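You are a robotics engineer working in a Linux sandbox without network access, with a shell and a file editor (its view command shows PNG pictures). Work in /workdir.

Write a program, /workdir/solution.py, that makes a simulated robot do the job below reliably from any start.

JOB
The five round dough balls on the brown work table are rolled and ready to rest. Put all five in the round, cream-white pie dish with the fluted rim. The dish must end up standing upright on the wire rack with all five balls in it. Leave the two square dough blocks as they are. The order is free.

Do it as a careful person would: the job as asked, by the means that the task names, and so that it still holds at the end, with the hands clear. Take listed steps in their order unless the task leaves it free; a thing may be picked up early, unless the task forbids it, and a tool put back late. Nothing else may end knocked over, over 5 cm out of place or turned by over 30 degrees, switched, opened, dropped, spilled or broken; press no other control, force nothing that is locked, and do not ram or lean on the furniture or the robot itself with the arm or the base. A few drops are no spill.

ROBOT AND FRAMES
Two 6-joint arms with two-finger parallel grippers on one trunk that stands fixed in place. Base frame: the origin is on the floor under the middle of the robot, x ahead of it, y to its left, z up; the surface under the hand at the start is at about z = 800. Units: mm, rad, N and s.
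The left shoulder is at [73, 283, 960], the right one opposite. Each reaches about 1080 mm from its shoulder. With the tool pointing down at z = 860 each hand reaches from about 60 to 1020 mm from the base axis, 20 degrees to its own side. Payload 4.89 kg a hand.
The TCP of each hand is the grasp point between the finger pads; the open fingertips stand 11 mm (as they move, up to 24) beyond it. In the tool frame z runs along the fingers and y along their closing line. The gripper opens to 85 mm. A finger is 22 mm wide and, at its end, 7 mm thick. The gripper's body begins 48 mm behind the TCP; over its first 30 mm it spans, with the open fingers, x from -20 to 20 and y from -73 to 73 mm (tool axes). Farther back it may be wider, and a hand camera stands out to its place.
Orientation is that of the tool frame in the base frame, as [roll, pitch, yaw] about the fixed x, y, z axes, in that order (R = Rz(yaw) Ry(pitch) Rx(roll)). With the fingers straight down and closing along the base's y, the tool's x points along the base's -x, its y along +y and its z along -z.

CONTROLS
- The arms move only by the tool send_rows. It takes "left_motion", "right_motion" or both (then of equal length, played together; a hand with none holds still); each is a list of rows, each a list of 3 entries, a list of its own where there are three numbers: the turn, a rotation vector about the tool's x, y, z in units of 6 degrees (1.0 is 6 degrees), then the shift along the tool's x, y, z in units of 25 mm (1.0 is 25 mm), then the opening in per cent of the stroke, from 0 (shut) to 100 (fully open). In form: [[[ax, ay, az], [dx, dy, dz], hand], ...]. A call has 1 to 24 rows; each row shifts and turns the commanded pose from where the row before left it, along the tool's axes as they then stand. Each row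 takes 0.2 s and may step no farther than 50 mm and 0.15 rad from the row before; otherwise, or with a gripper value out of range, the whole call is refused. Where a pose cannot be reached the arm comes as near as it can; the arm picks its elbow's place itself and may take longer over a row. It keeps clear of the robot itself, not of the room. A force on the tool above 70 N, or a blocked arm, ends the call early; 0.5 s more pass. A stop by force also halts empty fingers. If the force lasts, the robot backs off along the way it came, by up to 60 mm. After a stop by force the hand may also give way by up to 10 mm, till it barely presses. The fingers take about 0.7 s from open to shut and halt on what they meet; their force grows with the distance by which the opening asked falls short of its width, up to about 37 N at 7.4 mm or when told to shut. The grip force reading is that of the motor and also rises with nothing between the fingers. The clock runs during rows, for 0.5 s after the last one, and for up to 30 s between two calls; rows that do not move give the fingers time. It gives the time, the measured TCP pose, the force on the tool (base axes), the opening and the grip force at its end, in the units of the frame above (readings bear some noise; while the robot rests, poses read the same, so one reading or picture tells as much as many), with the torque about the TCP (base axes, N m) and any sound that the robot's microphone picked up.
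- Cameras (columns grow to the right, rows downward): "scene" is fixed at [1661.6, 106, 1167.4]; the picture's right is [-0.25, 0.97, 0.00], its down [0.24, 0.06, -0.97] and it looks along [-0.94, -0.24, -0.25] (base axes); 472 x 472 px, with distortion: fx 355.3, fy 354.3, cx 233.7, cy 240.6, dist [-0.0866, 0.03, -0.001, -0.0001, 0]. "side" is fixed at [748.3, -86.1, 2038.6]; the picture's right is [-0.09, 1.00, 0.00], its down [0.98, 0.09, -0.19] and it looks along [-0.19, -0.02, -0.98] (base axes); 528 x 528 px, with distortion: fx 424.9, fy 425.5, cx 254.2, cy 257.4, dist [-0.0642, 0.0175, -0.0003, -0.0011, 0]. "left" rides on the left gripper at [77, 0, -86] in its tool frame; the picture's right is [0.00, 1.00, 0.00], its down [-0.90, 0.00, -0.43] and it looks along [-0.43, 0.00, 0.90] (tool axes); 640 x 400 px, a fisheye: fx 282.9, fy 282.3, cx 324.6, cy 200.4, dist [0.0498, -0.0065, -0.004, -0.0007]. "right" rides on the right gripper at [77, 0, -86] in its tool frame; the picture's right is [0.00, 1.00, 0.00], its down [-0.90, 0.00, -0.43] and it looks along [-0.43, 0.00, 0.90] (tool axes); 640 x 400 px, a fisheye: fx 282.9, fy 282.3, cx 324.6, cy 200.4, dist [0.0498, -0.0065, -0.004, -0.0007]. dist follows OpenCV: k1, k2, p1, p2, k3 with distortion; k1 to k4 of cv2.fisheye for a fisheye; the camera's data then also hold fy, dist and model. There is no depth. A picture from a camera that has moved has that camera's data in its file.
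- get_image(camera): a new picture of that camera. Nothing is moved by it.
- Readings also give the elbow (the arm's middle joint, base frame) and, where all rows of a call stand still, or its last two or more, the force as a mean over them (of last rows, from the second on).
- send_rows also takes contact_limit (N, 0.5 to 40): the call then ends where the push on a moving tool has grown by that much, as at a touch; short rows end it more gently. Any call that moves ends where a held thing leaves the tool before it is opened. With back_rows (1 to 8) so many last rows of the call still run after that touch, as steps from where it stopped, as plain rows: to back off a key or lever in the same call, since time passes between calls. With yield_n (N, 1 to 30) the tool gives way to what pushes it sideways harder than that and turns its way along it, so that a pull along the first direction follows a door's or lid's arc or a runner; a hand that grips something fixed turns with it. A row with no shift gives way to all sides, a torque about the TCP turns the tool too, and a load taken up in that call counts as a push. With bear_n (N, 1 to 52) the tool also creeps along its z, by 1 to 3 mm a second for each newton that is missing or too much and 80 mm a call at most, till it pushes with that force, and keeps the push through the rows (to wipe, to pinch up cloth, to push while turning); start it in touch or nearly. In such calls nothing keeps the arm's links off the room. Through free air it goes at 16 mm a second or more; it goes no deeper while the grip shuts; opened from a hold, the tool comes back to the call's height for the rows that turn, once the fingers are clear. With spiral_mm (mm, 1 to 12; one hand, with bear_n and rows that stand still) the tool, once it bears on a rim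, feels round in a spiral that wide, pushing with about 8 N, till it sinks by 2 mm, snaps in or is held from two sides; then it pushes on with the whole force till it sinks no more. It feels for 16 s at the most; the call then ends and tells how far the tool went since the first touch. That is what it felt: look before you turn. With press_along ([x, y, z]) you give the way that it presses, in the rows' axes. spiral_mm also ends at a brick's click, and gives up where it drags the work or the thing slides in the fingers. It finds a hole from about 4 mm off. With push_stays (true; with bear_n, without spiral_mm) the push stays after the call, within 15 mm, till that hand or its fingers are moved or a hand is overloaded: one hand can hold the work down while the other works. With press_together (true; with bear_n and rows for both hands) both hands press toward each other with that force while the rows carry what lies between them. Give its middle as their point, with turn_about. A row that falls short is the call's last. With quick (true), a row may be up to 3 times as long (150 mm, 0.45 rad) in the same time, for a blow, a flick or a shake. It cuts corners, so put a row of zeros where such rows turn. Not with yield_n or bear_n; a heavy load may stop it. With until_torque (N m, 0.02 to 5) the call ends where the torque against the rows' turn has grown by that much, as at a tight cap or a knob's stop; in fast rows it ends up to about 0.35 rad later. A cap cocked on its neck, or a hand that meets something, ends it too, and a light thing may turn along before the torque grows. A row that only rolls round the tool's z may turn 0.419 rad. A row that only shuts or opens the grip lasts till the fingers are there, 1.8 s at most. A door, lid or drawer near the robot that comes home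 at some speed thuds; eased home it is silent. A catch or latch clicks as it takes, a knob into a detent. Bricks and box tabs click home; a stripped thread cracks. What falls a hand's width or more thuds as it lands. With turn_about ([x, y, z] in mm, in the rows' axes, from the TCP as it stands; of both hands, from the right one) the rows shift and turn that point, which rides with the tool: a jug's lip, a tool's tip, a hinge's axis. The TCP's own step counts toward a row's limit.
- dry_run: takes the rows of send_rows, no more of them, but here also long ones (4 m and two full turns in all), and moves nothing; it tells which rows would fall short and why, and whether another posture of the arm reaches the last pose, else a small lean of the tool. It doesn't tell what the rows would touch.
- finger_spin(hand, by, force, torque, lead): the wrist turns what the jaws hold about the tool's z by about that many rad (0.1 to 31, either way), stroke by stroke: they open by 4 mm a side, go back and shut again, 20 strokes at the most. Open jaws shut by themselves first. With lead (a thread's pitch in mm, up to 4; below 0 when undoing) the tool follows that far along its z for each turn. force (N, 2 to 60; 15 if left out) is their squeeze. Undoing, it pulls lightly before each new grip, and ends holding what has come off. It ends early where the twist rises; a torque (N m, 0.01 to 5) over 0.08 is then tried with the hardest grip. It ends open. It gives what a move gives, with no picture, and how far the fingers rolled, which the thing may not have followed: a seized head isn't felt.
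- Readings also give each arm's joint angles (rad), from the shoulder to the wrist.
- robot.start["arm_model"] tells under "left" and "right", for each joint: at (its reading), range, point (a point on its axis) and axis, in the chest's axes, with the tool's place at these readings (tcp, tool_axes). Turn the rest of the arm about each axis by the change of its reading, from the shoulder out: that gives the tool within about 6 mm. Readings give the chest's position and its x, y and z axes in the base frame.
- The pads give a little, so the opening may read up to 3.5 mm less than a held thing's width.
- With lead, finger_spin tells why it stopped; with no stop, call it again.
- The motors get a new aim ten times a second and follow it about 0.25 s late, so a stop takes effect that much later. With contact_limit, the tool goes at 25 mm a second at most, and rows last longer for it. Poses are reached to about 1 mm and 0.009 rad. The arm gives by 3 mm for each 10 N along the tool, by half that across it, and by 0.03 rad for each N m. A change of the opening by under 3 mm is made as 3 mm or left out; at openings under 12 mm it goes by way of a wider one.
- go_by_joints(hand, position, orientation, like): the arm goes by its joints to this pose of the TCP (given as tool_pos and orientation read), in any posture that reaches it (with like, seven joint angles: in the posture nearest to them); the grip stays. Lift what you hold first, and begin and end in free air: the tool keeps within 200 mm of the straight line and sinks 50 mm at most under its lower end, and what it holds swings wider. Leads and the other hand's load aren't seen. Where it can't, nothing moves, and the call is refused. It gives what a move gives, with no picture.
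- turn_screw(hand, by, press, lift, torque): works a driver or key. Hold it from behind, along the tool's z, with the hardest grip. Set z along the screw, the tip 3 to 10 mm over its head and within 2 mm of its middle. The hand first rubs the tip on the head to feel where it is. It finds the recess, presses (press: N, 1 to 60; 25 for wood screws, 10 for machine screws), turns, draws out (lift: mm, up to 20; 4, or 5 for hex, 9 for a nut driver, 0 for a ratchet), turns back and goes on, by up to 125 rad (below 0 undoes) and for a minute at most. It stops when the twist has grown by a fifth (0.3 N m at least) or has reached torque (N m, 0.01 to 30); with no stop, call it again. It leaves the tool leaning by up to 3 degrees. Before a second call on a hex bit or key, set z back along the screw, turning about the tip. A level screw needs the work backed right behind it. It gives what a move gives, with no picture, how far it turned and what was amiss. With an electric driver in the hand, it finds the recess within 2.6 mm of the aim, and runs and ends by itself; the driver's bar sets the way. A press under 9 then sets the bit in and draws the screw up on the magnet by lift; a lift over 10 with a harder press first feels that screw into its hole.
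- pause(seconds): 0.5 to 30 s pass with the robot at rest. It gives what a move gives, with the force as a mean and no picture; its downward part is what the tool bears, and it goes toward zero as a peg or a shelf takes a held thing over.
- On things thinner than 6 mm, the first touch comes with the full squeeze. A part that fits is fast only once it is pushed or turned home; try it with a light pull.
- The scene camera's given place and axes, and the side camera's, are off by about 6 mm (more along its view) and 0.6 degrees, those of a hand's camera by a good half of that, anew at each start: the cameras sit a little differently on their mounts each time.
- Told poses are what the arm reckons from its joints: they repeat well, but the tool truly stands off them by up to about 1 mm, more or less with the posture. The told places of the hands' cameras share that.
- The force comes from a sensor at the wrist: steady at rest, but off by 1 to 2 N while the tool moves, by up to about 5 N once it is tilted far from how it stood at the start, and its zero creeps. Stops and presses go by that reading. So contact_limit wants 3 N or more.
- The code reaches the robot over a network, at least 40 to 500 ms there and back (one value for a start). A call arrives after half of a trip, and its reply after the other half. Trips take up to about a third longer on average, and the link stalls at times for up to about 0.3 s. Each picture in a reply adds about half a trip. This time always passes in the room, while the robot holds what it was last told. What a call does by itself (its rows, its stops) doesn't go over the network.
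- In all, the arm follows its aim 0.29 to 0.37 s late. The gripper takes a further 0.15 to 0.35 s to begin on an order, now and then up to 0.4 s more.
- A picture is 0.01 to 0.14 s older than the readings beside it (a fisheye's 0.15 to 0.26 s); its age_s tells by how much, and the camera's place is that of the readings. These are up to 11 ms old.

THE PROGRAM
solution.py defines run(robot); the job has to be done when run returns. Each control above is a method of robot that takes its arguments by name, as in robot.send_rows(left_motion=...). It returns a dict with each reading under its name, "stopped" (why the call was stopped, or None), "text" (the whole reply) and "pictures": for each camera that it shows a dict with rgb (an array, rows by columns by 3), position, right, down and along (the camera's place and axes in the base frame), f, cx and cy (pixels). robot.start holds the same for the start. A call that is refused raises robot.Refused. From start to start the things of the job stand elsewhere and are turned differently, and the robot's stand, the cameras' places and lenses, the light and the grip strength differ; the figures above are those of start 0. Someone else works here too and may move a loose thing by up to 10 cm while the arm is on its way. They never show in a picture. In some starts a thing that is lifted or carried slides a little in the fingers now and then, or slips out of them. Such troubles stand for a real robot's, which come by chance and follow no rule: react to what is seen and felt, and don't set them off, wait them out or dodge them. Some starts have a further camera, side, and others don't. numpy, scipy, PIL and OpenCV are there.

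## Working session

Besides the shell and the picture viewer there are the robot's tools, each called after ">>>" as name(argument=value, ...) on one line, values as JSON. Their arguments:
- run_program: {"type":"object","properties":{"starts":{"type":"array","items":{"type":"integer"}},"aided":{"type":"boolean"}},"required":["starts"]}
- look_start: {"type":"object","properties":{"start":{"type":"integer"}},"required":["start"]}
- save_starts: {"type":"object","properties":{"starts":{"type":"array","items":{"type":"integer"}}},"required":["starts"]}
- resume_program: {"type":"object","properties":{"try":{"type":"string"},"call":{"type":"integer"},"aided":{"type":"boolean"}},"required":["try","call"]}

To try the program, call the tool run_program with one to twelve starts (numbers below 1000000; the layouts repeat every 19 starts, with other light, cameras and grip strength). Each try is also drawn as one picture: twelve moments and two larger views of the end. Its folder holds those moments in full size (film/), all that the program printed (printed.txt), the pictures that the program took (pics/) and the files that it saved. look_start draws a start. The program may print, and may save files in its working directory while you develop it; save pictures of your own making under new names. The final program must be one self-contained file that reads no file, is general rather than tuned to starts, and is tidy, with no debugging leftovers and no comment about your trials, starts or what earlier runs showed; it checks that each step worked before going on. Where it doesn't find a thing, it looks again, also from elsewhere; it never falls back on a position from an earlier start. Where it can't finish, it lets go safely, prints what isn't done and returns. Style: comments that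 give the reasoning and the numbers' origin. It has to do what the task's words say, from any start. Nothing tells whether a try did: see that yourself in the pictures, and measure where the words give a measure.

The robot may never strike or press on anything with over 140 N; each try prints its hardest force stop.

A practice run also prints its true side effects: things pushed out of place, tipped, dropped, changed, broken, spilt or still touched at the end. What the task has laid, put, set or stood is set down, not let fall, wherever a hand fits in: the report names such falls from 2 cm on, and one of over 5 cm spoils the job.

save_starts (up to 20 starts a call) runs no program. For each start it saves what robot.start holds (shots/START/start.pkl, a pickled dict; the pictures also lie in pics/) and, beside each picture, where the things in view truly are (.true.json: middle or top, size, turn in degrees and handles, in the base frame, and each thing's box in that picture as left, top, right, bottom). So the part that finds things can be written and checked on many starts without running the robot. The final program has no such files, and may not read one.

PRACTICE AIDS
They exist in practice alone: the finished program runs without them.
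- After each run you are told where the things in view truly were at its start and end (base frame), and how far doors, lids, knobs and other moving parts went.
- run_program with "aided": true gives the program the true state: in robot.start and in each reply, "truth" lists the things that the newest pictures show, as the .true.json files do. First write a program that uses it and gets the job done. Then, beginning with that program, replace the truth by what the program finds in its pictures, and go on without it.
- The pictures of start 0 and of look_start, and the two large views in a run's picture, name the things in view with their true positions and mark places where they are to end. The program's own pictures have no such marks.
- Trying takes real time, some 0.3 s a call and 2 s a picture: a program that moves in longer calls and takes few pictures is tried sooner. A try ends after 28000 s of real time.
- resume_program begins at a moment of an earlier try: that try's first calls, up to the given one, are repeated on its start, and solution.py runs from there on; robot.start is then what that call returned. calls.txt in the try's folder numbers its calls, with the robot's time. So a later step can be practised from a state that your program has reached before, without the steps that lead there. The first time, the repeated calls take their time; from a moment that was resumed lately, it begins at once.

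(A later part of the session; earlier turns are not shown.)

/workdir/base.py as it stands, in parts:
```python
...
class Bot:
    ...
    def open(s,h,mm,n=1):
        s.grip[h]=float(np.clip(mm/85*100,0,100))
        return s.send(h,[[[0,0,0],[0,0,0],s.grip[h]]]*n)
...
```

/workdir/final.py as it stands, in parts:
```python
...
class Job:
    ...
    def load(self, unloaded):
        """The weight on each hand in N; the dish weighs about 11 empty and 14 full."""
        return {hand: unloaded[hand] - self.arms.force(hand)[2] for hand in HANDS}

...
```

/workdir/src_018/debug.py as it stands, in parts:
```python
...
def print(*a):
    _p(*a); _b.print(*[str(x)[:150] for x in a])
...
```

```bash
cd /workdir && for s in 217 227 228; do echo == $s; awk '{printf "%s%s ", $1, ($4=="get_image"?"*":"")}' runs/019_start$s/calls.txt; echo; done; cat > v/lowpics.py <<'EOF'
import json, glob, sys, numpy as np
for run in sys.argv[1:]:
    print(run)
    for f in sorted(glob.glob(f'runs/{run}/pics/*_right.json')):
        p = json.load(open(f)); A = np.array([p['right'], p['down'], p['along']]).T
        C = np.array([[0, 1, 0], [-0.904, 0, -0.427], [-0.427, 0, 0.904]]).T
        R = A @ C.T; t = np.array(p['position']) - R @ [77, 0, -86]
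        if t[2] < 850: print('  ', f.split('/')[-1][:3], np.round(t), end=';')
    print()
EOF
python v/lowpics.py 019_start217 019_start227 019_start228 018_start203
```

```text
== 217
1 2 3* 4 5* 6 7* 8 9* 10 11* 12 13 14 15* 16 17 18 19 20* 21 22* 23 24* 25 26 27 28* 29 30 31* 32 33 34 35 36* 37 38* 39 40* 41 42 43 44* 45 46 47* 48 49 50 51 52* 53 54* 55 56* 57 58 59 60* 61 62 63* 64 65 66 67 68* 69 70* 71 72* 73 74 75 76* 77 78 79* 80 81 82 83 84* 85 86* 87 88* 89 90 91 92* 93 94 95* 96 97 98 99 100* 101 102* 103 104* 105* 106 107 108 109 110 111 112 113 114 115 116 117 118 119 120 121 122 123 124* 125 126* 
== 227
1 2 3* 4 5* 6 7* 8 9* 10 11* 12 13 14 15* 16 17 18* 19 20 21 22 23* 24 25* 26 27* 28 29 30 31* 32 33 34 35 36* 37 38* 39 40* 41 42 43 44* 45 46 47* 48 49 50 51 52* 53 54* 55 56* 57 58 59 60* 61 62 63* 64 65 66 67 68* 69 70* 71 72* 73 74 75 76* 77 78 79* 80 81 82 83 84* 85 86* 87 88* 89 90 91 92* 93 94 95* 96 97 98 99 100* 101 102* 103 104* 105* 106 107 108 109 110 111 112 113 114 115 116 117 118 119 120 121 122* 123 124* 
== 228
1 2 3* 4 5* 6 7* 8 9* 10 11* 12 13 14 15* 16 17 18* 19 20 21 22 23* 24 25* 26 27* 28 29 30 31* 32 33 34* 35 36 37 38 39* 40 41* 42 43* 44 45 46 47* 48 49 50* 51 52 53 54 55* 56 57* 58 59* 60 61 62 63* 64 65 66* 67 68 69 70 71* 72 73* 74 75* 76 77 78 79* 80 81 82 83 84* 85 86* 87 88* 89 90 91 92* 93 94 95* 96 97 98 99 100* 101 102* 103 104* 105* 106 107 108 109 110 111 112 113 114 115 116 117 118 119 120 121 122* 123 124* 
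019_start217
   014 [653. -46. 826.];   019 [653. -45. 842.];   031 [647.  33. 827.];   036 [648.  32. 842.];   052 [667. 164. 826.];   057 [667. 163. 843.];   073 [465. 253. 826.];   077 [465. 253. 842.];   093 [628. 278. 826.];   097 [628. 278. 842.];   112 [652. -47. 827.];   116 [652. -47. 842.];
019_start227
   014 [651. -44. 827.];   019 [650. -44. 842.];   034 [645.  33. 826.];   038 [645.  33. 842.];   050 [461. 255. 827.];   055 [462. 255. 842.];   071 [663. 165. 826.];   075 [665. 165. 842.];   091 [625. 279. 826.];   095 [626. 279. 843.];   110 [645.  33. 826.];   114 [645.  33. 842.];
019_start228
   014 [597.  30. 826.];   019 [597.  31. 842.];   034 [601. -47. 826.];   039 [602. -48. 842.];   054 [413. 251. 826.];   058 [412. 251. 842.];   074 [615. 162. 826.];   078 [616. 162. 842.];   094 [577. 276. 826.];   098 [576. 276. 842.];   109 [577. 275. 827.];   114 [577. 275. 841.];
018_start203
   014 [651. -44. 827.];   019 [652. -45. 843.];   034 [646.  33. 827.];   039 [646.  33. 842.];   055 [463. 254. 826.];   059 [462. 254. 843.];   076 [665. 163. 827.];   080 [666. 165. 842.];   096 [625. 277. 828.];   100 [626. 277. 845.];   111 [624. 277. 828.];   116 [624. 277. 844.];
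```

View /workdir/runs/019_start213/film.png

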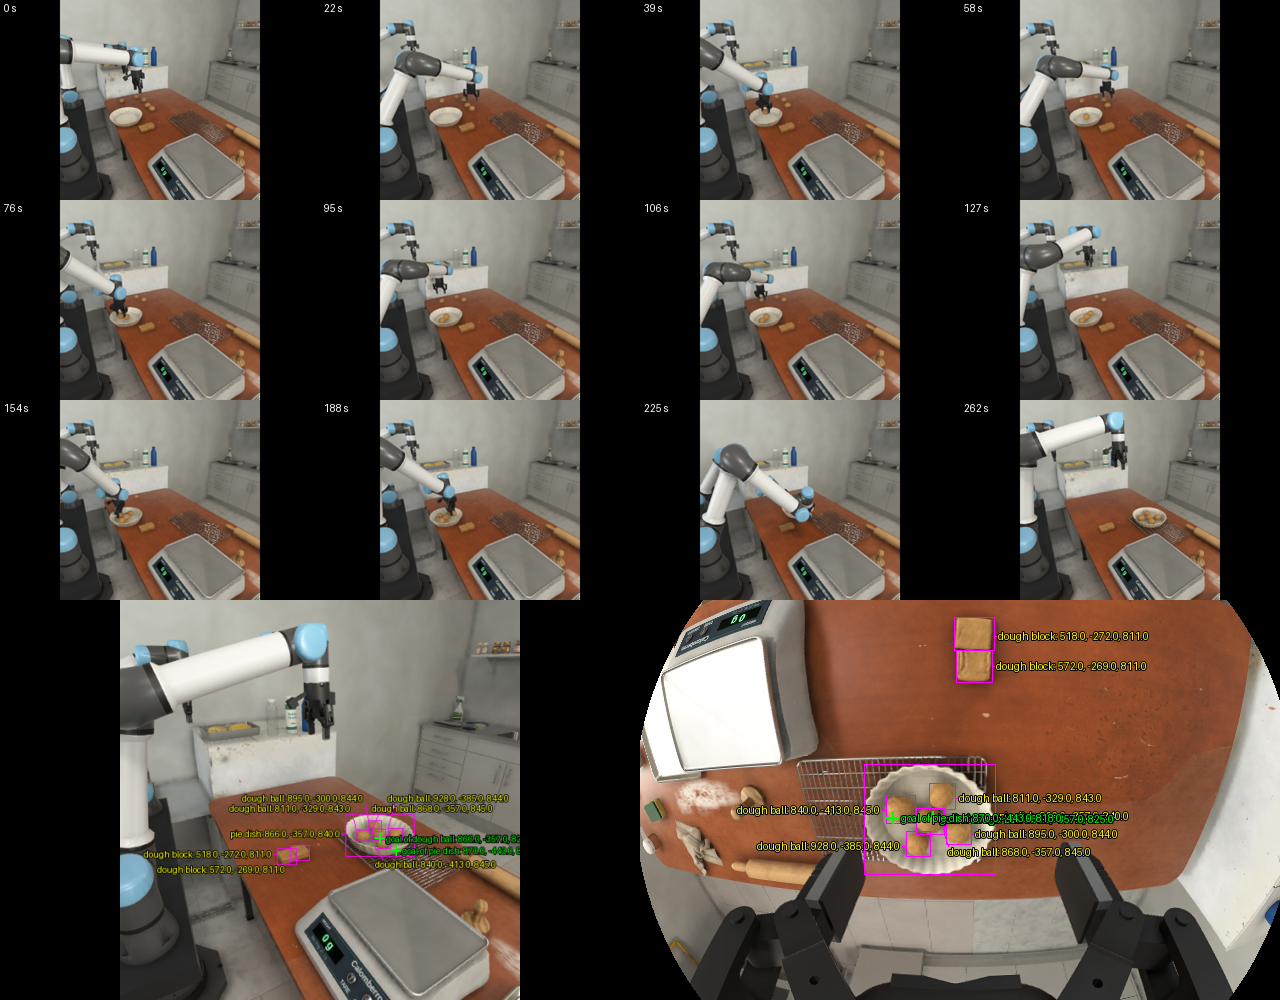

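```bash
cd /workdir && python - <<'EOF'
import cv2, numpy as np
rows = []
for run, ns in (("019_start217", (14, 19, 112, 116)), ("019_start227", (34, 38, 110, 114)), ("019_start228", (94, 98, 109, 114)), ("018_start203", (96, 100, 111, 116))):
    ims = []
    for n in ns:
        im = cv2.imread(f"runs/{run}/pics/{n:03d}_right.png")[150:380, 185:465].copy()
        cv2.putText(im, f"{run[-3:]}:{n}", (4, 18), 0, .6, (0, 255, 0), 2); ims.append(im)
    rows.append(np.hstack(ims))
cv2.imwrite("v/a.png", np.vstack(rows))
EOF
```

```text
(no output)
```

View /workdir/v/a.png

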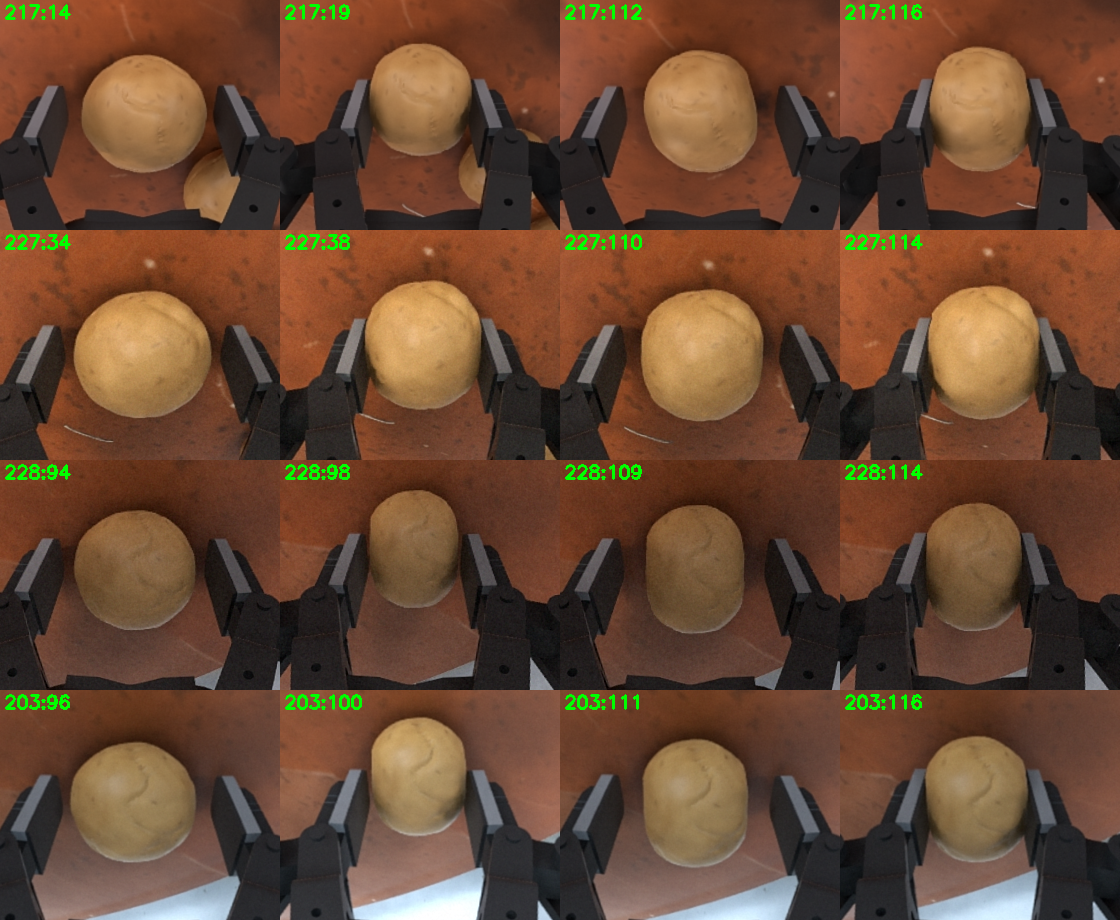

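>>> run_program(starts=[219,220,221,222,223,224,230,5017,48211,90433,310777,777001])

```text
start 219: the program ran to its end; ended at 210 s after 112 calls; force stops 0; side effects: none; picture: runs/020_start219/film.png
truly, at the start (base frame, mm): dough ball middle [653.0, -45.0, 820.0]; pie dish top [417.0, -71.0, 807.0], turned 108.0 degrees; dough ball middle [647.0, 33.0, 820.0]; dough ball middle [666.0, 165.0, 818.0]; dough ball middle [627.0, 279.0, 819.0]; dough ball middle [463.0, 254.0, 819.0]; pie dish middle [417.0, -71.0, 822.0], turned 108.0 degrees; rack top [947.0, -277.0, 818.0], turned 3.0 degrees; clear bottle middle [760.0, 570.0, 1164.0], turned -90.0 degrees; lid middle [760.0, 570.0, 1263.0], turned -90.0 degrees; dough block middle [522.0, -269.0, 811.0]; dough block middle [468.0, -272.0, 811.0]; baking powder bottle middle [885.0, 575.0, 1169.0], turned 0.0 degrees; glossy yellow dough middle [609.0, 735.0, 1088.0]; steel dough pan middle [540.0, 735.0, 1085.0], turned -88.0 degrees; pale folded dough middle [464.0, 735.0, 1089.0]
truly, at the end (base frame, mm): dough ball middle [926.0, -277.0, 845.0]; pie dish top [925.0, -277.0, 825.0], turned 121.0 degrees; dough ball middle [887.0, -327.0, 845.0]; dough ball middle [877.0, -239.0, 843.0]; dough ball middle [979.0, -318.0, 844.0]; dough ball middle [967.0, -226.0, 844.0]; pie dish middle [925.0, -277.0, 840.0], turned 121.0 degrees; rack top [947.0, -277.0, 818.0], turned 3.0 degrees; dough block middle [522.0, -269.0, 811.0]
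Done: the dish stands on the rack with all five balls.

start 220: the program ran to its end; ended at 230 s after 127 calls; force stops 0; side effects: none; picture: runs/020_start220/film.png
truly, at the start (base frame, mm): dough ball middle [603.0, -45.0, 820.0]; pie dish top [387.0, -54.0, 807.0], turned -34.0 degrees; dough ball middle [597.0, 33.0, 820.0]; dough ball middle [616.0, 165.0, 818.0]; dough ball middle [577.0, 279.0, 819.0]; dough ball middle [413.0, 254.0, 819.0]; pie dish middle [387.0, -54.0, 822.0], turned -34.0 degrees; rack top [856.0, -282.0, 818.0], turned 122.0 degrees; clear bottle middle [710.0, 570.0, 1164.0], turned -90.0 degrees; lid middle [710.0, 570.0, 1263.0], turned -90.0 degrees; baking powder bottle middle [835.0, 575.0, 1169.0], turned 0.0 degrees; glossy yellow dough middle [558.0, 735.0, 1088.0]; lid middle [835.0, 575.0, 1273.0], turned 0.0 degrees; steel dough pan middle [490.0, 735.0, 1085.0], turned -88.0 degrees; dough block middle [472.0, -269.0, 811.0]; blue bottle middle [950.0, 580.0, 1174.0], turned -90.0 degrees
truly, at the end (base frame, mm): dough ball middle [854.0, -282.0, 845.0]; pie dish top [852.0, -284.0, 825.0], turned -25.0 degrees; dough ball middle [812.0, -332.0, 845.0]; dough ball middle [895.0, -234.0, 843.0]; dough ball middle [804.0, -239.0, 844.0]; dough ball middle [900.0, -323.0, 843.0]; pie dish middle [852.0, -284.0, 840.0], turned -25.0 degrees; rack top [856.0, -282.0, 818.0], turned 122.0 degrees
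Setback: the ball didn't come up with the hand.
Done: the dish stands on the rack with all five balls.

start 221: the program ran to its end; ended at 247 s after 114 calls; force stops 0; side effects: none; picture: runs/020_start221/film.png
truly, at the start (base frame, mm): dough ball middle [653.0, -45.0, 820.0]; pie dish top [474.0, -55.0, 807.0], turned 5.0 degrees; dough ball middle [647.0, 33.0, 820.0]; dough ball middle [666.0, 165.0, 818.0]; dough ball middle [627.0, 279.0, 819.0]; dough ball middle [463.0, 254.0, 819.0]; pie dish middle [474.0, -55.0, 822.0], turned 5.0 degrees; rack top [912.0, -285.0, 818.0], turned -8.0 degrees; clear bottle middle [760.0, 570.0, 1164.0], turned -90.0 degrees; dough block middle [522.0, -269.0, 811.0]; dough block middle [468.0, -272.0, 811.0]; lid middle [760.0, 570.0, 1263.0], turned -90.0 degrees; baking powder bottle middle [885.0, 575.0, 1169.0], turned 0.0 degrees; glossy yellow dough middle [608.0, 735.0, 1088.0]; steel dough pan middle [540.0, 735.0, 1085.0], turned -88.0 degrees; lid middle [885.0, 575.0, 1273.0], turned 0.0 degrees
truly, at the end (base frame, mm): dough ball middle [910.0, -285.0, 845.0]; pie dish top [908.0, -286.0, 825.0], turned 19.0 degrees; dough ball middle [872.0, -337.0, 845.0]; dough ball middle [947.0, -233.0, 842.0]; dough ball middle [965.0, -326.0, 844.0]; dough ball middle [857.0, -249.0, 844.0]; pie dish middle [908.0, -286.0, 840.0], turned 19.0 degrees; rack top [912.0, -285.0, 818.0], turned -8.0 degrees; dough block middle [522.0, -269.0, 811.0]
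Done: the dish stands on the rack with all five balls.

start 222: the program ran to its end; ended at 217 s after 114 calls; force stops 0; side effects: none; picture: runs/020_start222/film.png
truly, at the start (base frame, mm): dough ball middle [653.0, -45.0, 820.0]; pie dish top [412.0, -104.0, 807.0], turned -88.0 degrees; dough ball middle [647.0, 33.0, 820.0]; dough ball middle [666.0, 165.0, 818.0]; dough ball middle [627.0, 279.0, 819.0]; dough ball middle [463.0, 254.0, 819.0]; pie dish middle [412.0, -104.0, 822.0], turned -88.0 degrees; rack top [914.0, -289.0, 818.0], turned 109.0 degrees; clear bottle middle [760.0, 570.0, 1164.0], turned -90.0 degrees; dough block middle [522.0, -269.0, 811.0]; lid middle [760.0, 570.0, 1263.0], turned -90.0 degrees; baking powder bottle middle [885.0, 575.0, 1169.0], turned 0.0 degrees; dough block middle [468.0, -272.0, 811.0]; cooling rack middle [914.0, -289.0, 809.0], turned 109.0 degrees; glossy yellow dough middle [609.0, 735.0, 1088.0]; steel dough pan middle [540.0, 735.0, 1085.0], turned -88.0 degrees
truly, at the end (base frame, mm): dough ball middle [908.0, -277.0, 845.0]; pie dish top [907.0, -277.0, 825.0], turned -73.0 degrees; dough ball middle [871.0, -330.0, 845.0]; dough ball middle [854.0, -240.0, 843.0]; dough ball middle [964.0, -315.0, 844.0]; dough ball middle [946.0, -223.0, 844.0]; pie dish middle [907.0, -277.0, 840.0], turned -73.0 degrees; rack top [914.0, -289.0, 818.0], turned 109.0 degrees; dough block middle [522.0, -269.0, 811.0]
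Done: the dish stands on the rack with all five balls.

start 223: the program ran to its end; ended at 214 s after 114 calls; force stops 0; side effects: none; picture: runs/020_start223/film.png
truly, at the start (base frame, mm): dough ball middle [603.0, -45.0, 820.0]; pie dish top [420.0, -82.0, 807.0], turned 87.0 degrees; dough ball middle [597.0, 33.0, 820.0]; dough ball middle [616.0, 165.0, 818.0]; dough ball middle [577.0, 279.0, 819.0]; dough ball middle [413.0, 254.0, 819.0]; pie dish middle [420.0, -82.0, 822.0], turned 87.0 degrees; rack top [874.0, -324.0, 818.0], turned 89.0 degrees; clear bottle middle [710.0, 570.0, 1164.0], turned -90.0 degrees; dough block middle [472.0, -269.0, 811.0]; dough block middle [418.0, -272.0, 811.0]; baking powder bottle middle [835.0, 575.0, 1169.0], turned 0.0 degrees; blue bottle middle [950.0, 580.0, 1174.0], turned -90.0 degrees; glossy yellow dough middle [559.0, 735.0, 1088.0]; cooling rack middle [874.0, -324.0, 809.0], turned 89.0 degrees; steel dough pan middle [490.0, 735.0, 1085.0], turned -88.0 degrees
truly, at the end (base frame, mm): dough ball middle [877.0, -322.0, 845.0]; pie dish top [877.0, -325.0, 825.0], turned 107.0 degrees; dough ball middle [846.0, -379.0, 845.0]; dough ball middle [909.0, -266.0, 843.0]; dough ball middle [935.0, -357.0, 844.0]; dough ball middle [821.0, -294.0, 844.0]; pie dish middle [877.0, -325.0, 840.0], turned 107.0 degrees; rack top [874.0, -324.0, 818.0], turned 89.0 degrees
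Done: the dish stands on the rack with all five balls.

start 224: the program ran to its end; ended at 200 s after 112 calls; force stops 0; side effects: none; picture: runs/020_start224/film.png
truly, at the start (base frame, mm): dough ball middle [653.0, -95.0, 820.0]; pie dish top [412.0, -60.0, 807.0], turned -90.0 degrees; dough ball middle [647.0, -17.0, 820.0]; dough ball middle [666.0, 115.0, 818.0]; dough ball middle [627.0, 229.0, 819.0]; dough ball middle [463.0, 204.0, 819.0]; pie dish middle [412.0, -60.0, 822.0], turned -90.0 degrees; rack top [768.0, -380.0, 818.0], turned 6.0 degrees; dough block middle [522.0, -319.0, 811.0]; dough block middle [468.0, -322.0, 811.0]; clear bottle middle [760.0, 520.0, 1164.0], turned -90.0 degrees; steel dough pan middle [540.0, 685.0, 1085.0], turned -88.0 degrees; cooling rack middle [768.0, -380.0, 809.0], turned 6.0 degrees; baking powder bottle middle [885.0, 525.0, 1169.0], turned 0.0 degrees
truly, at the end (base frame, mm): dough ball middle [720.0, -425.0, 845.0]; pie dish top [765.0, -380.0, 825.0], turned -85.0 degrees; dough ball middle [767.0, -379.0, 845.0]; dough ball middle [720.0, -337.0, 843.0]; dough ball middle [813.0, -426.0, 844.0]; dough ball middle [810.0, -333.0, 844.0]; pie dish middle [765.0, -380.0, 840.0], turned -85.0 degrees; rack top [768.0, -380.0, 818.0], turned 6.0 degrees; dough block middle [522.0, -319.0, 811.0]
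Done: the dish stands on the rack with all five balls.

start 230: the program ran to its end; ended at 223 s after 110 calls; force stops 0; side effects: none; picture: runs/020_start230/film.png
truly, at the start (base frame, mm): dough ball middle [653.0, 5.0, 820.0]; pie dish top [420.0, 23.0, 807.0], turned 88.0 degrees; dough ball middle [647.0, 83.0, 820.0]; dough ball middle [666.0, 215.0, 818.0]; dough ball middle [627.0, 329.0, 819.0]; dough ball middle [463.0, 304.0, 819.0]; pie dish middle [420.0, 23.0, 822.0], turned 88.0 degrees; rack top [822.0, -286.0, 818.0], turned -162.0 degrees; clear bottle middle [760.0, 620.0, 1164.0], turned -90.0 degrees; baking powder bottle middle [885.0, 625.0, 1169.0], turned 0.0 degrees; dough block middle [522.0, -219.0, 811.0]; dough block middle [468.0, -222.0, 811.0]; steel dough pan middle [540.0, 785.0, 1085.0], turned -88.0 degrees; cooling rack middle [822.0, -286.0, 809.0], turned -162.0 degrees
truly, at the end (base frame, mm): dough ball middle [824.0, -284.0, 845.0]; pie dish top [821.0, -286.0, 825.0], turned 95.0 degrees; dough ball middle [779.0, -331.0, 845.0]; dough ball middle [776.0, -239.0, 843.0]; dough ball middle [868.0, -327.0, 844.0]; dough ball middle [867.0, -238.0, 844.0]; pie dish middle [821.0, -286.0, 840.0], turned 95.0 degrees; rack top [822.0, -286.0, 818.0], turned -162.0 degrees
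Done: the dish stands on the rack with all five balls.

start 5017: the program ran to its end; ended at 248 s after 127 calls; force stops 0; side effects: none; picture: runs/020_start5017/film.png
truly, at the start (base frame, mm): dough ball middle [653.0, -45.0, 820.0]; pie dish top [423.0, -62.0, 807.0], turned -104.0 degrees; dough ball middle [647.0, 33.0, 820.0]; dough ball middle [666.0, 165.0, 818.0]; dough ball middle [627.0, 279.0, 819.0]; dough ball middle [463.0, 254.0, 819.0]; pie dish middle [423.0, -62.0, 822.0], turned -104.0 degrees; rack top [834.0, -277.0, 818.0], turned -174.0 degrees; dough block middle [522.0, -269.0, 811.0]; dough block middle [468.0, -272.0, 811.0]; cooling rack middle [834.0, -277.0, 809.0], turned -174.0 degrees; steel dough pan middle [540.0, 735.0, 1085.0], turned -88.0 degrees
truly, at the end (base frame, mm): dough ball middle [835.0, -273.0, 845.0]; pie dish top [833.0, -275.0, 825.0], turned -99.0 degrees; dough ball middle [788.0, -319.0, 845.0]; dough ball middle [790.0, -230.0, 843.0]; dough ball middle [876.0, -318.0, 844.0]; dough ball middle [879.0, -228.0, 844.0]; pie dish middle [833.0, -275.0, 840.0], turned -99.0 degrees; rack top [834.0, -277.0, 818.0], turned -174.0 degrees; dough block middle [522.0, -269.0, 811.0]
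Setback: the ball didn't come up with the hand.
Done: the dish stands on the rack with all five balls.

start 48211: the program ran to its end; ended at 232 s after 125 calls; force stops 0; side effects: none; picture: runs/020_start48211/film.png
truly, at the start (base frame, mm): dough ball middle [653.0, -45.0, 820.0]; pie dish top [450.0, -84.0, 807.0], turned -90.0 degrees; dough ball middle [647.0, 33.0, 820.0]; dough ball middle [666.0, 165.0, 818.0]; dough ball middle [627.0, 279.0, 819.0]; dough ball middle [463.0, 254.0, 819.0]; pie dish middle [450.0, -84.0, 822.0], turned -90.0 degrees; rack top [898.0, -279.0, 818.0], turned 170.0 degrees; dough block middle [522.0, -269.0, 811.0]; dough block middle [468.0, -272.0, 811.0]; clear bottle middle [760.0, 570.0, 1164.0], turned -90.0 degrees
truly, at the end (base frame, mm): dough ball middle [897.0, -278.0, 845.0]; pie dish top [895.0, -280.0, 825.0], turned -66.0 degrees; dough ball middle [868.0, -337.0, 845.0]; dough ball middle [923.0, -220.0, 843.0]; dough ball middle [840.0, -251.0, 844.0]; dough ball middle [954.0, -309.0, 844.0]; pie dish middle [895.0, -280.0, 840.0], turned -66.0 degrees; rack top [898.0, -279.0, 818.0], turned 170.0 degrees; dough block middle [522.0, -269.0, 811.0]
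Setback: the ball didn't come up with the hand.
Done: the dish stands on the rack with all five balls.

start 90433: the program ran to its end; ended at 212 s after 114 calls; force stops 0; side effects: none; picture: runs/020_start90433/film.png
truly, at the start (base frame, mm): dough ball middle [653.0, -45.0, 820.0]; pie dish top [474.0, -55.0, 807.0], turned 5.0 degrees; dough ball middle [647.0, 33.0, 820.0]; dough ball middle [666.0, 165.0, 818.0]; dough ball middle [627.0, 279.0, 819.0]; dough ball middle [463.0, 254.0, 819.0]; pie dish middle [474.0, -55.0, 822.0], turned 5.0 degrees; rack top [912.0, -285.0, 818.0], turned -8.0 degrees; dough block middle [522.0, -269.0, 811.0]; dough block middle [468.0, -272.0, 811.0]; clear bottle middle [760.0, 570.0, 1164.0], turned -90.0 degrees
truly, at the end (base frame, mm): dough ball middle [907.0, -282.0, 845.0]; pie dish top [907.0, -284.0, 825.0], turned 19.0 degrees; dough ball middle [870.0, -334.0, 845.0]; dough ball middle [944.0, -231.0, 843.0]; dough ball middle [960.0, -321.0, 844.0]; dough ball middle [856.0, -247.0, 844.0]; pie dish middle [907.0, -284.0, 840.0], turned 19.0 degrees; rack top [912.0, -285.0, 818.0], turned -8.0 degrees; dough block middle [522.0, -269.0, 811.0]
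Done: the dish stands on the rack with all five balls.

start 310777: the program ran to its end; ended at 203 s after 112 calls; force stops 0; side effects: none; picture: runs/020_start310777/film.png
truly, at the start (base frame, mm): dough ball middle [653.0, -45.0, 820.0]; pie dish top [412.0, -104.0, 807.0], turned -88.0 degrees; dough ball middle [647.0, 33.0, 820.0]; dough ball middle [666.0, 165.0, 818.0]; dough ball middle [627.0, 279.0, 819.0]; dough ball middle [463.0, 254.0, 819.0]; pie dish middle [412.0, -104.0, 822.0], turned -88.0 degrees; rack top [914.0, -289.0, 818.0], turned 109.0 degrees; dough block middle [522.0, -269.0, 811.0]; dough block middle [468.0, -272.0, 811.0]; cooling rack middle [914.0, -289.0, 809.0], turned 109.0 degrees; clear bottle middle [760.0, 570.0, 1164.0], turned -90.0 degrees
truly, at the end (base frame, mm): dough ball middle [910.0, -283.0, 845.0]; pie dish top [911.0, -285.0, 825.0], turned -73.0 degrees; dough ball middle [873.0, -335.0, 845.0]; dough ball middle [859.0, -248.0, 842.0]; dough ball middle [965.0, -322.0, 844.0]; dough ball middle [948.0, -231.0, 844.0]; pie dish middle [911.0, -285.0, 840.0], turned -73.0 degrees; rack top [914.0, -289.0, 818.0], turned 109.0 degrees; dough block middle [522.0, -269.0, 811.0]
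Done: the dish stands on the rack with all five balls.

start 777001: the program ran to its end; ended at 248 s after 114 calls; force stops 0; side effects: none; picture: runs/020_start777001/film.png
truly, at the start (base frame, mm): dough ball middle [653.0, -95.0, 820.0]; pie dish top [412.0, -60.0, 807.0], turned -90.0 degrees; dough ball middle [647.0, -17.0, 820.0]; dough ball middle [666.0, 115.0, 818.0]; dough ball middle [627.0, 229.0, 819.0]; dough ball middle [463.0, 204.0, 819.0]; pie dish middle [412.0, -60.0, 822.0], turned -90.0 degrees; rack top [768.0, -380.0, 818.0], turned 6.0 degrees; dough block middle [522.0, -319.0, 811.0]; dough block middle [468.0, -322.0, 811.0]; cooling rack middle [768.0, -380.0, 809.0], turned 6.0 degrees; clear bottle middle [760.0, 520.0, 1164.0], turned -90.0 degrees; steel dough pan middle [540.0, 685.0, 1085.0], turned -88.0 degrees
truly, at the end (base frame, mm): dough ball middle [721.0, -424.0, 845.0]; pie dish top [766.0, -379.0, 825.0], turned -85.0 degrees; dough ball middle [767.0, -379.0, 845.0]; dough ball middle [722.0, -336.0, 843.0]; dough ball middle [814.0, -426.0, 844.0]; dough ball middle [812.0, -333.0, 844.0]; pie dish middle [766.0, -379.0, 840.0], turned -85.0 degrees; rack top [768.0, -380.0, 818.0], turned 6.0 degrees; dough block middle [522.0, -319.0, 811.0]
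Done: the dish stands on the rack with all five balls.
```

```bash
cd /workdir && python - <<'EOF'
import json, glob, cv2, numpy as np
C = np.array([[0, 1, 0], [-0.904, 0, -0.427], [-0.427, 0, 0.904]]).T
rows = []
for run in ("020_start220", "020_start5017", "020_start48211"):
    low = []
    for f in sorted(glob.glob(f'runs/{run}/pics/*_right.json')):
        p = json.load(open(f)); R = np.array([p['right'], p['down'], p['along']]).T @ C.T
        t = np.array(p['position']) - R @ [77, 0, -86]
        if t[2] < 850: low.append((f[:-4] + 'png', t))
    pairs = [low[i:i + 2] for i in range(0, len(low), 2)]
    first = next(p for p in pairs[:-1] if np.linalg.norm(p[0][1] - pairs[-1][0][1]) < 15)
    ims = []
    for f, t in first + pairs[-1]:
        im = cv2.imread(f)[150:380, 185:465].copy()
        cv2.putText(im, f"{run[9:]}:{f.split('/')[-1][:3]}", (4, 18), 0, .6, (0, 255, 0), 2); ims.append(im)
    rows.append(np.hstack(ims))
cv2.imwrite("v/a.png", np.vstack(rows))
EOF
md5sum solution.py runs/019_start212/solution.py runs/020_start777001/solution.py; wc -l solution.py; grep -nE "open\(|pickle|truth|imwrite|\.save|trial|practice|start [0-9]|aided|debug" solution.py; grep -n "print(" solution.py
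```

```text
c5b6f641618088e74deffadef9f969bc  solution.py
c5b6f641618088e74deffadef9f969bc  runs/019_start212/solution.py
c5b6f641618088e74deffadef9f969bc  runs/020_start777001/solution.py
1069 solution.py
1049:        print(f"Not done: {'; '.join(undone)}." if undone else "Done: the dish stands on the rack with all five balls.")
1058:                print(f"Setback: {setback}.")
```

View /workdir/v/a.png

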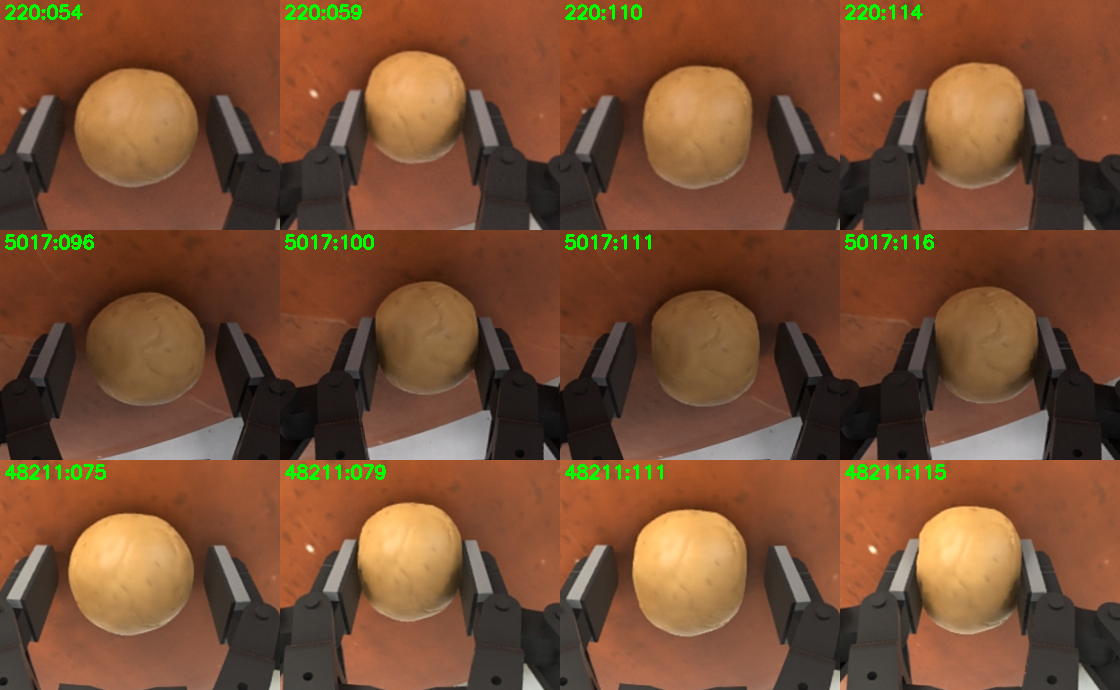

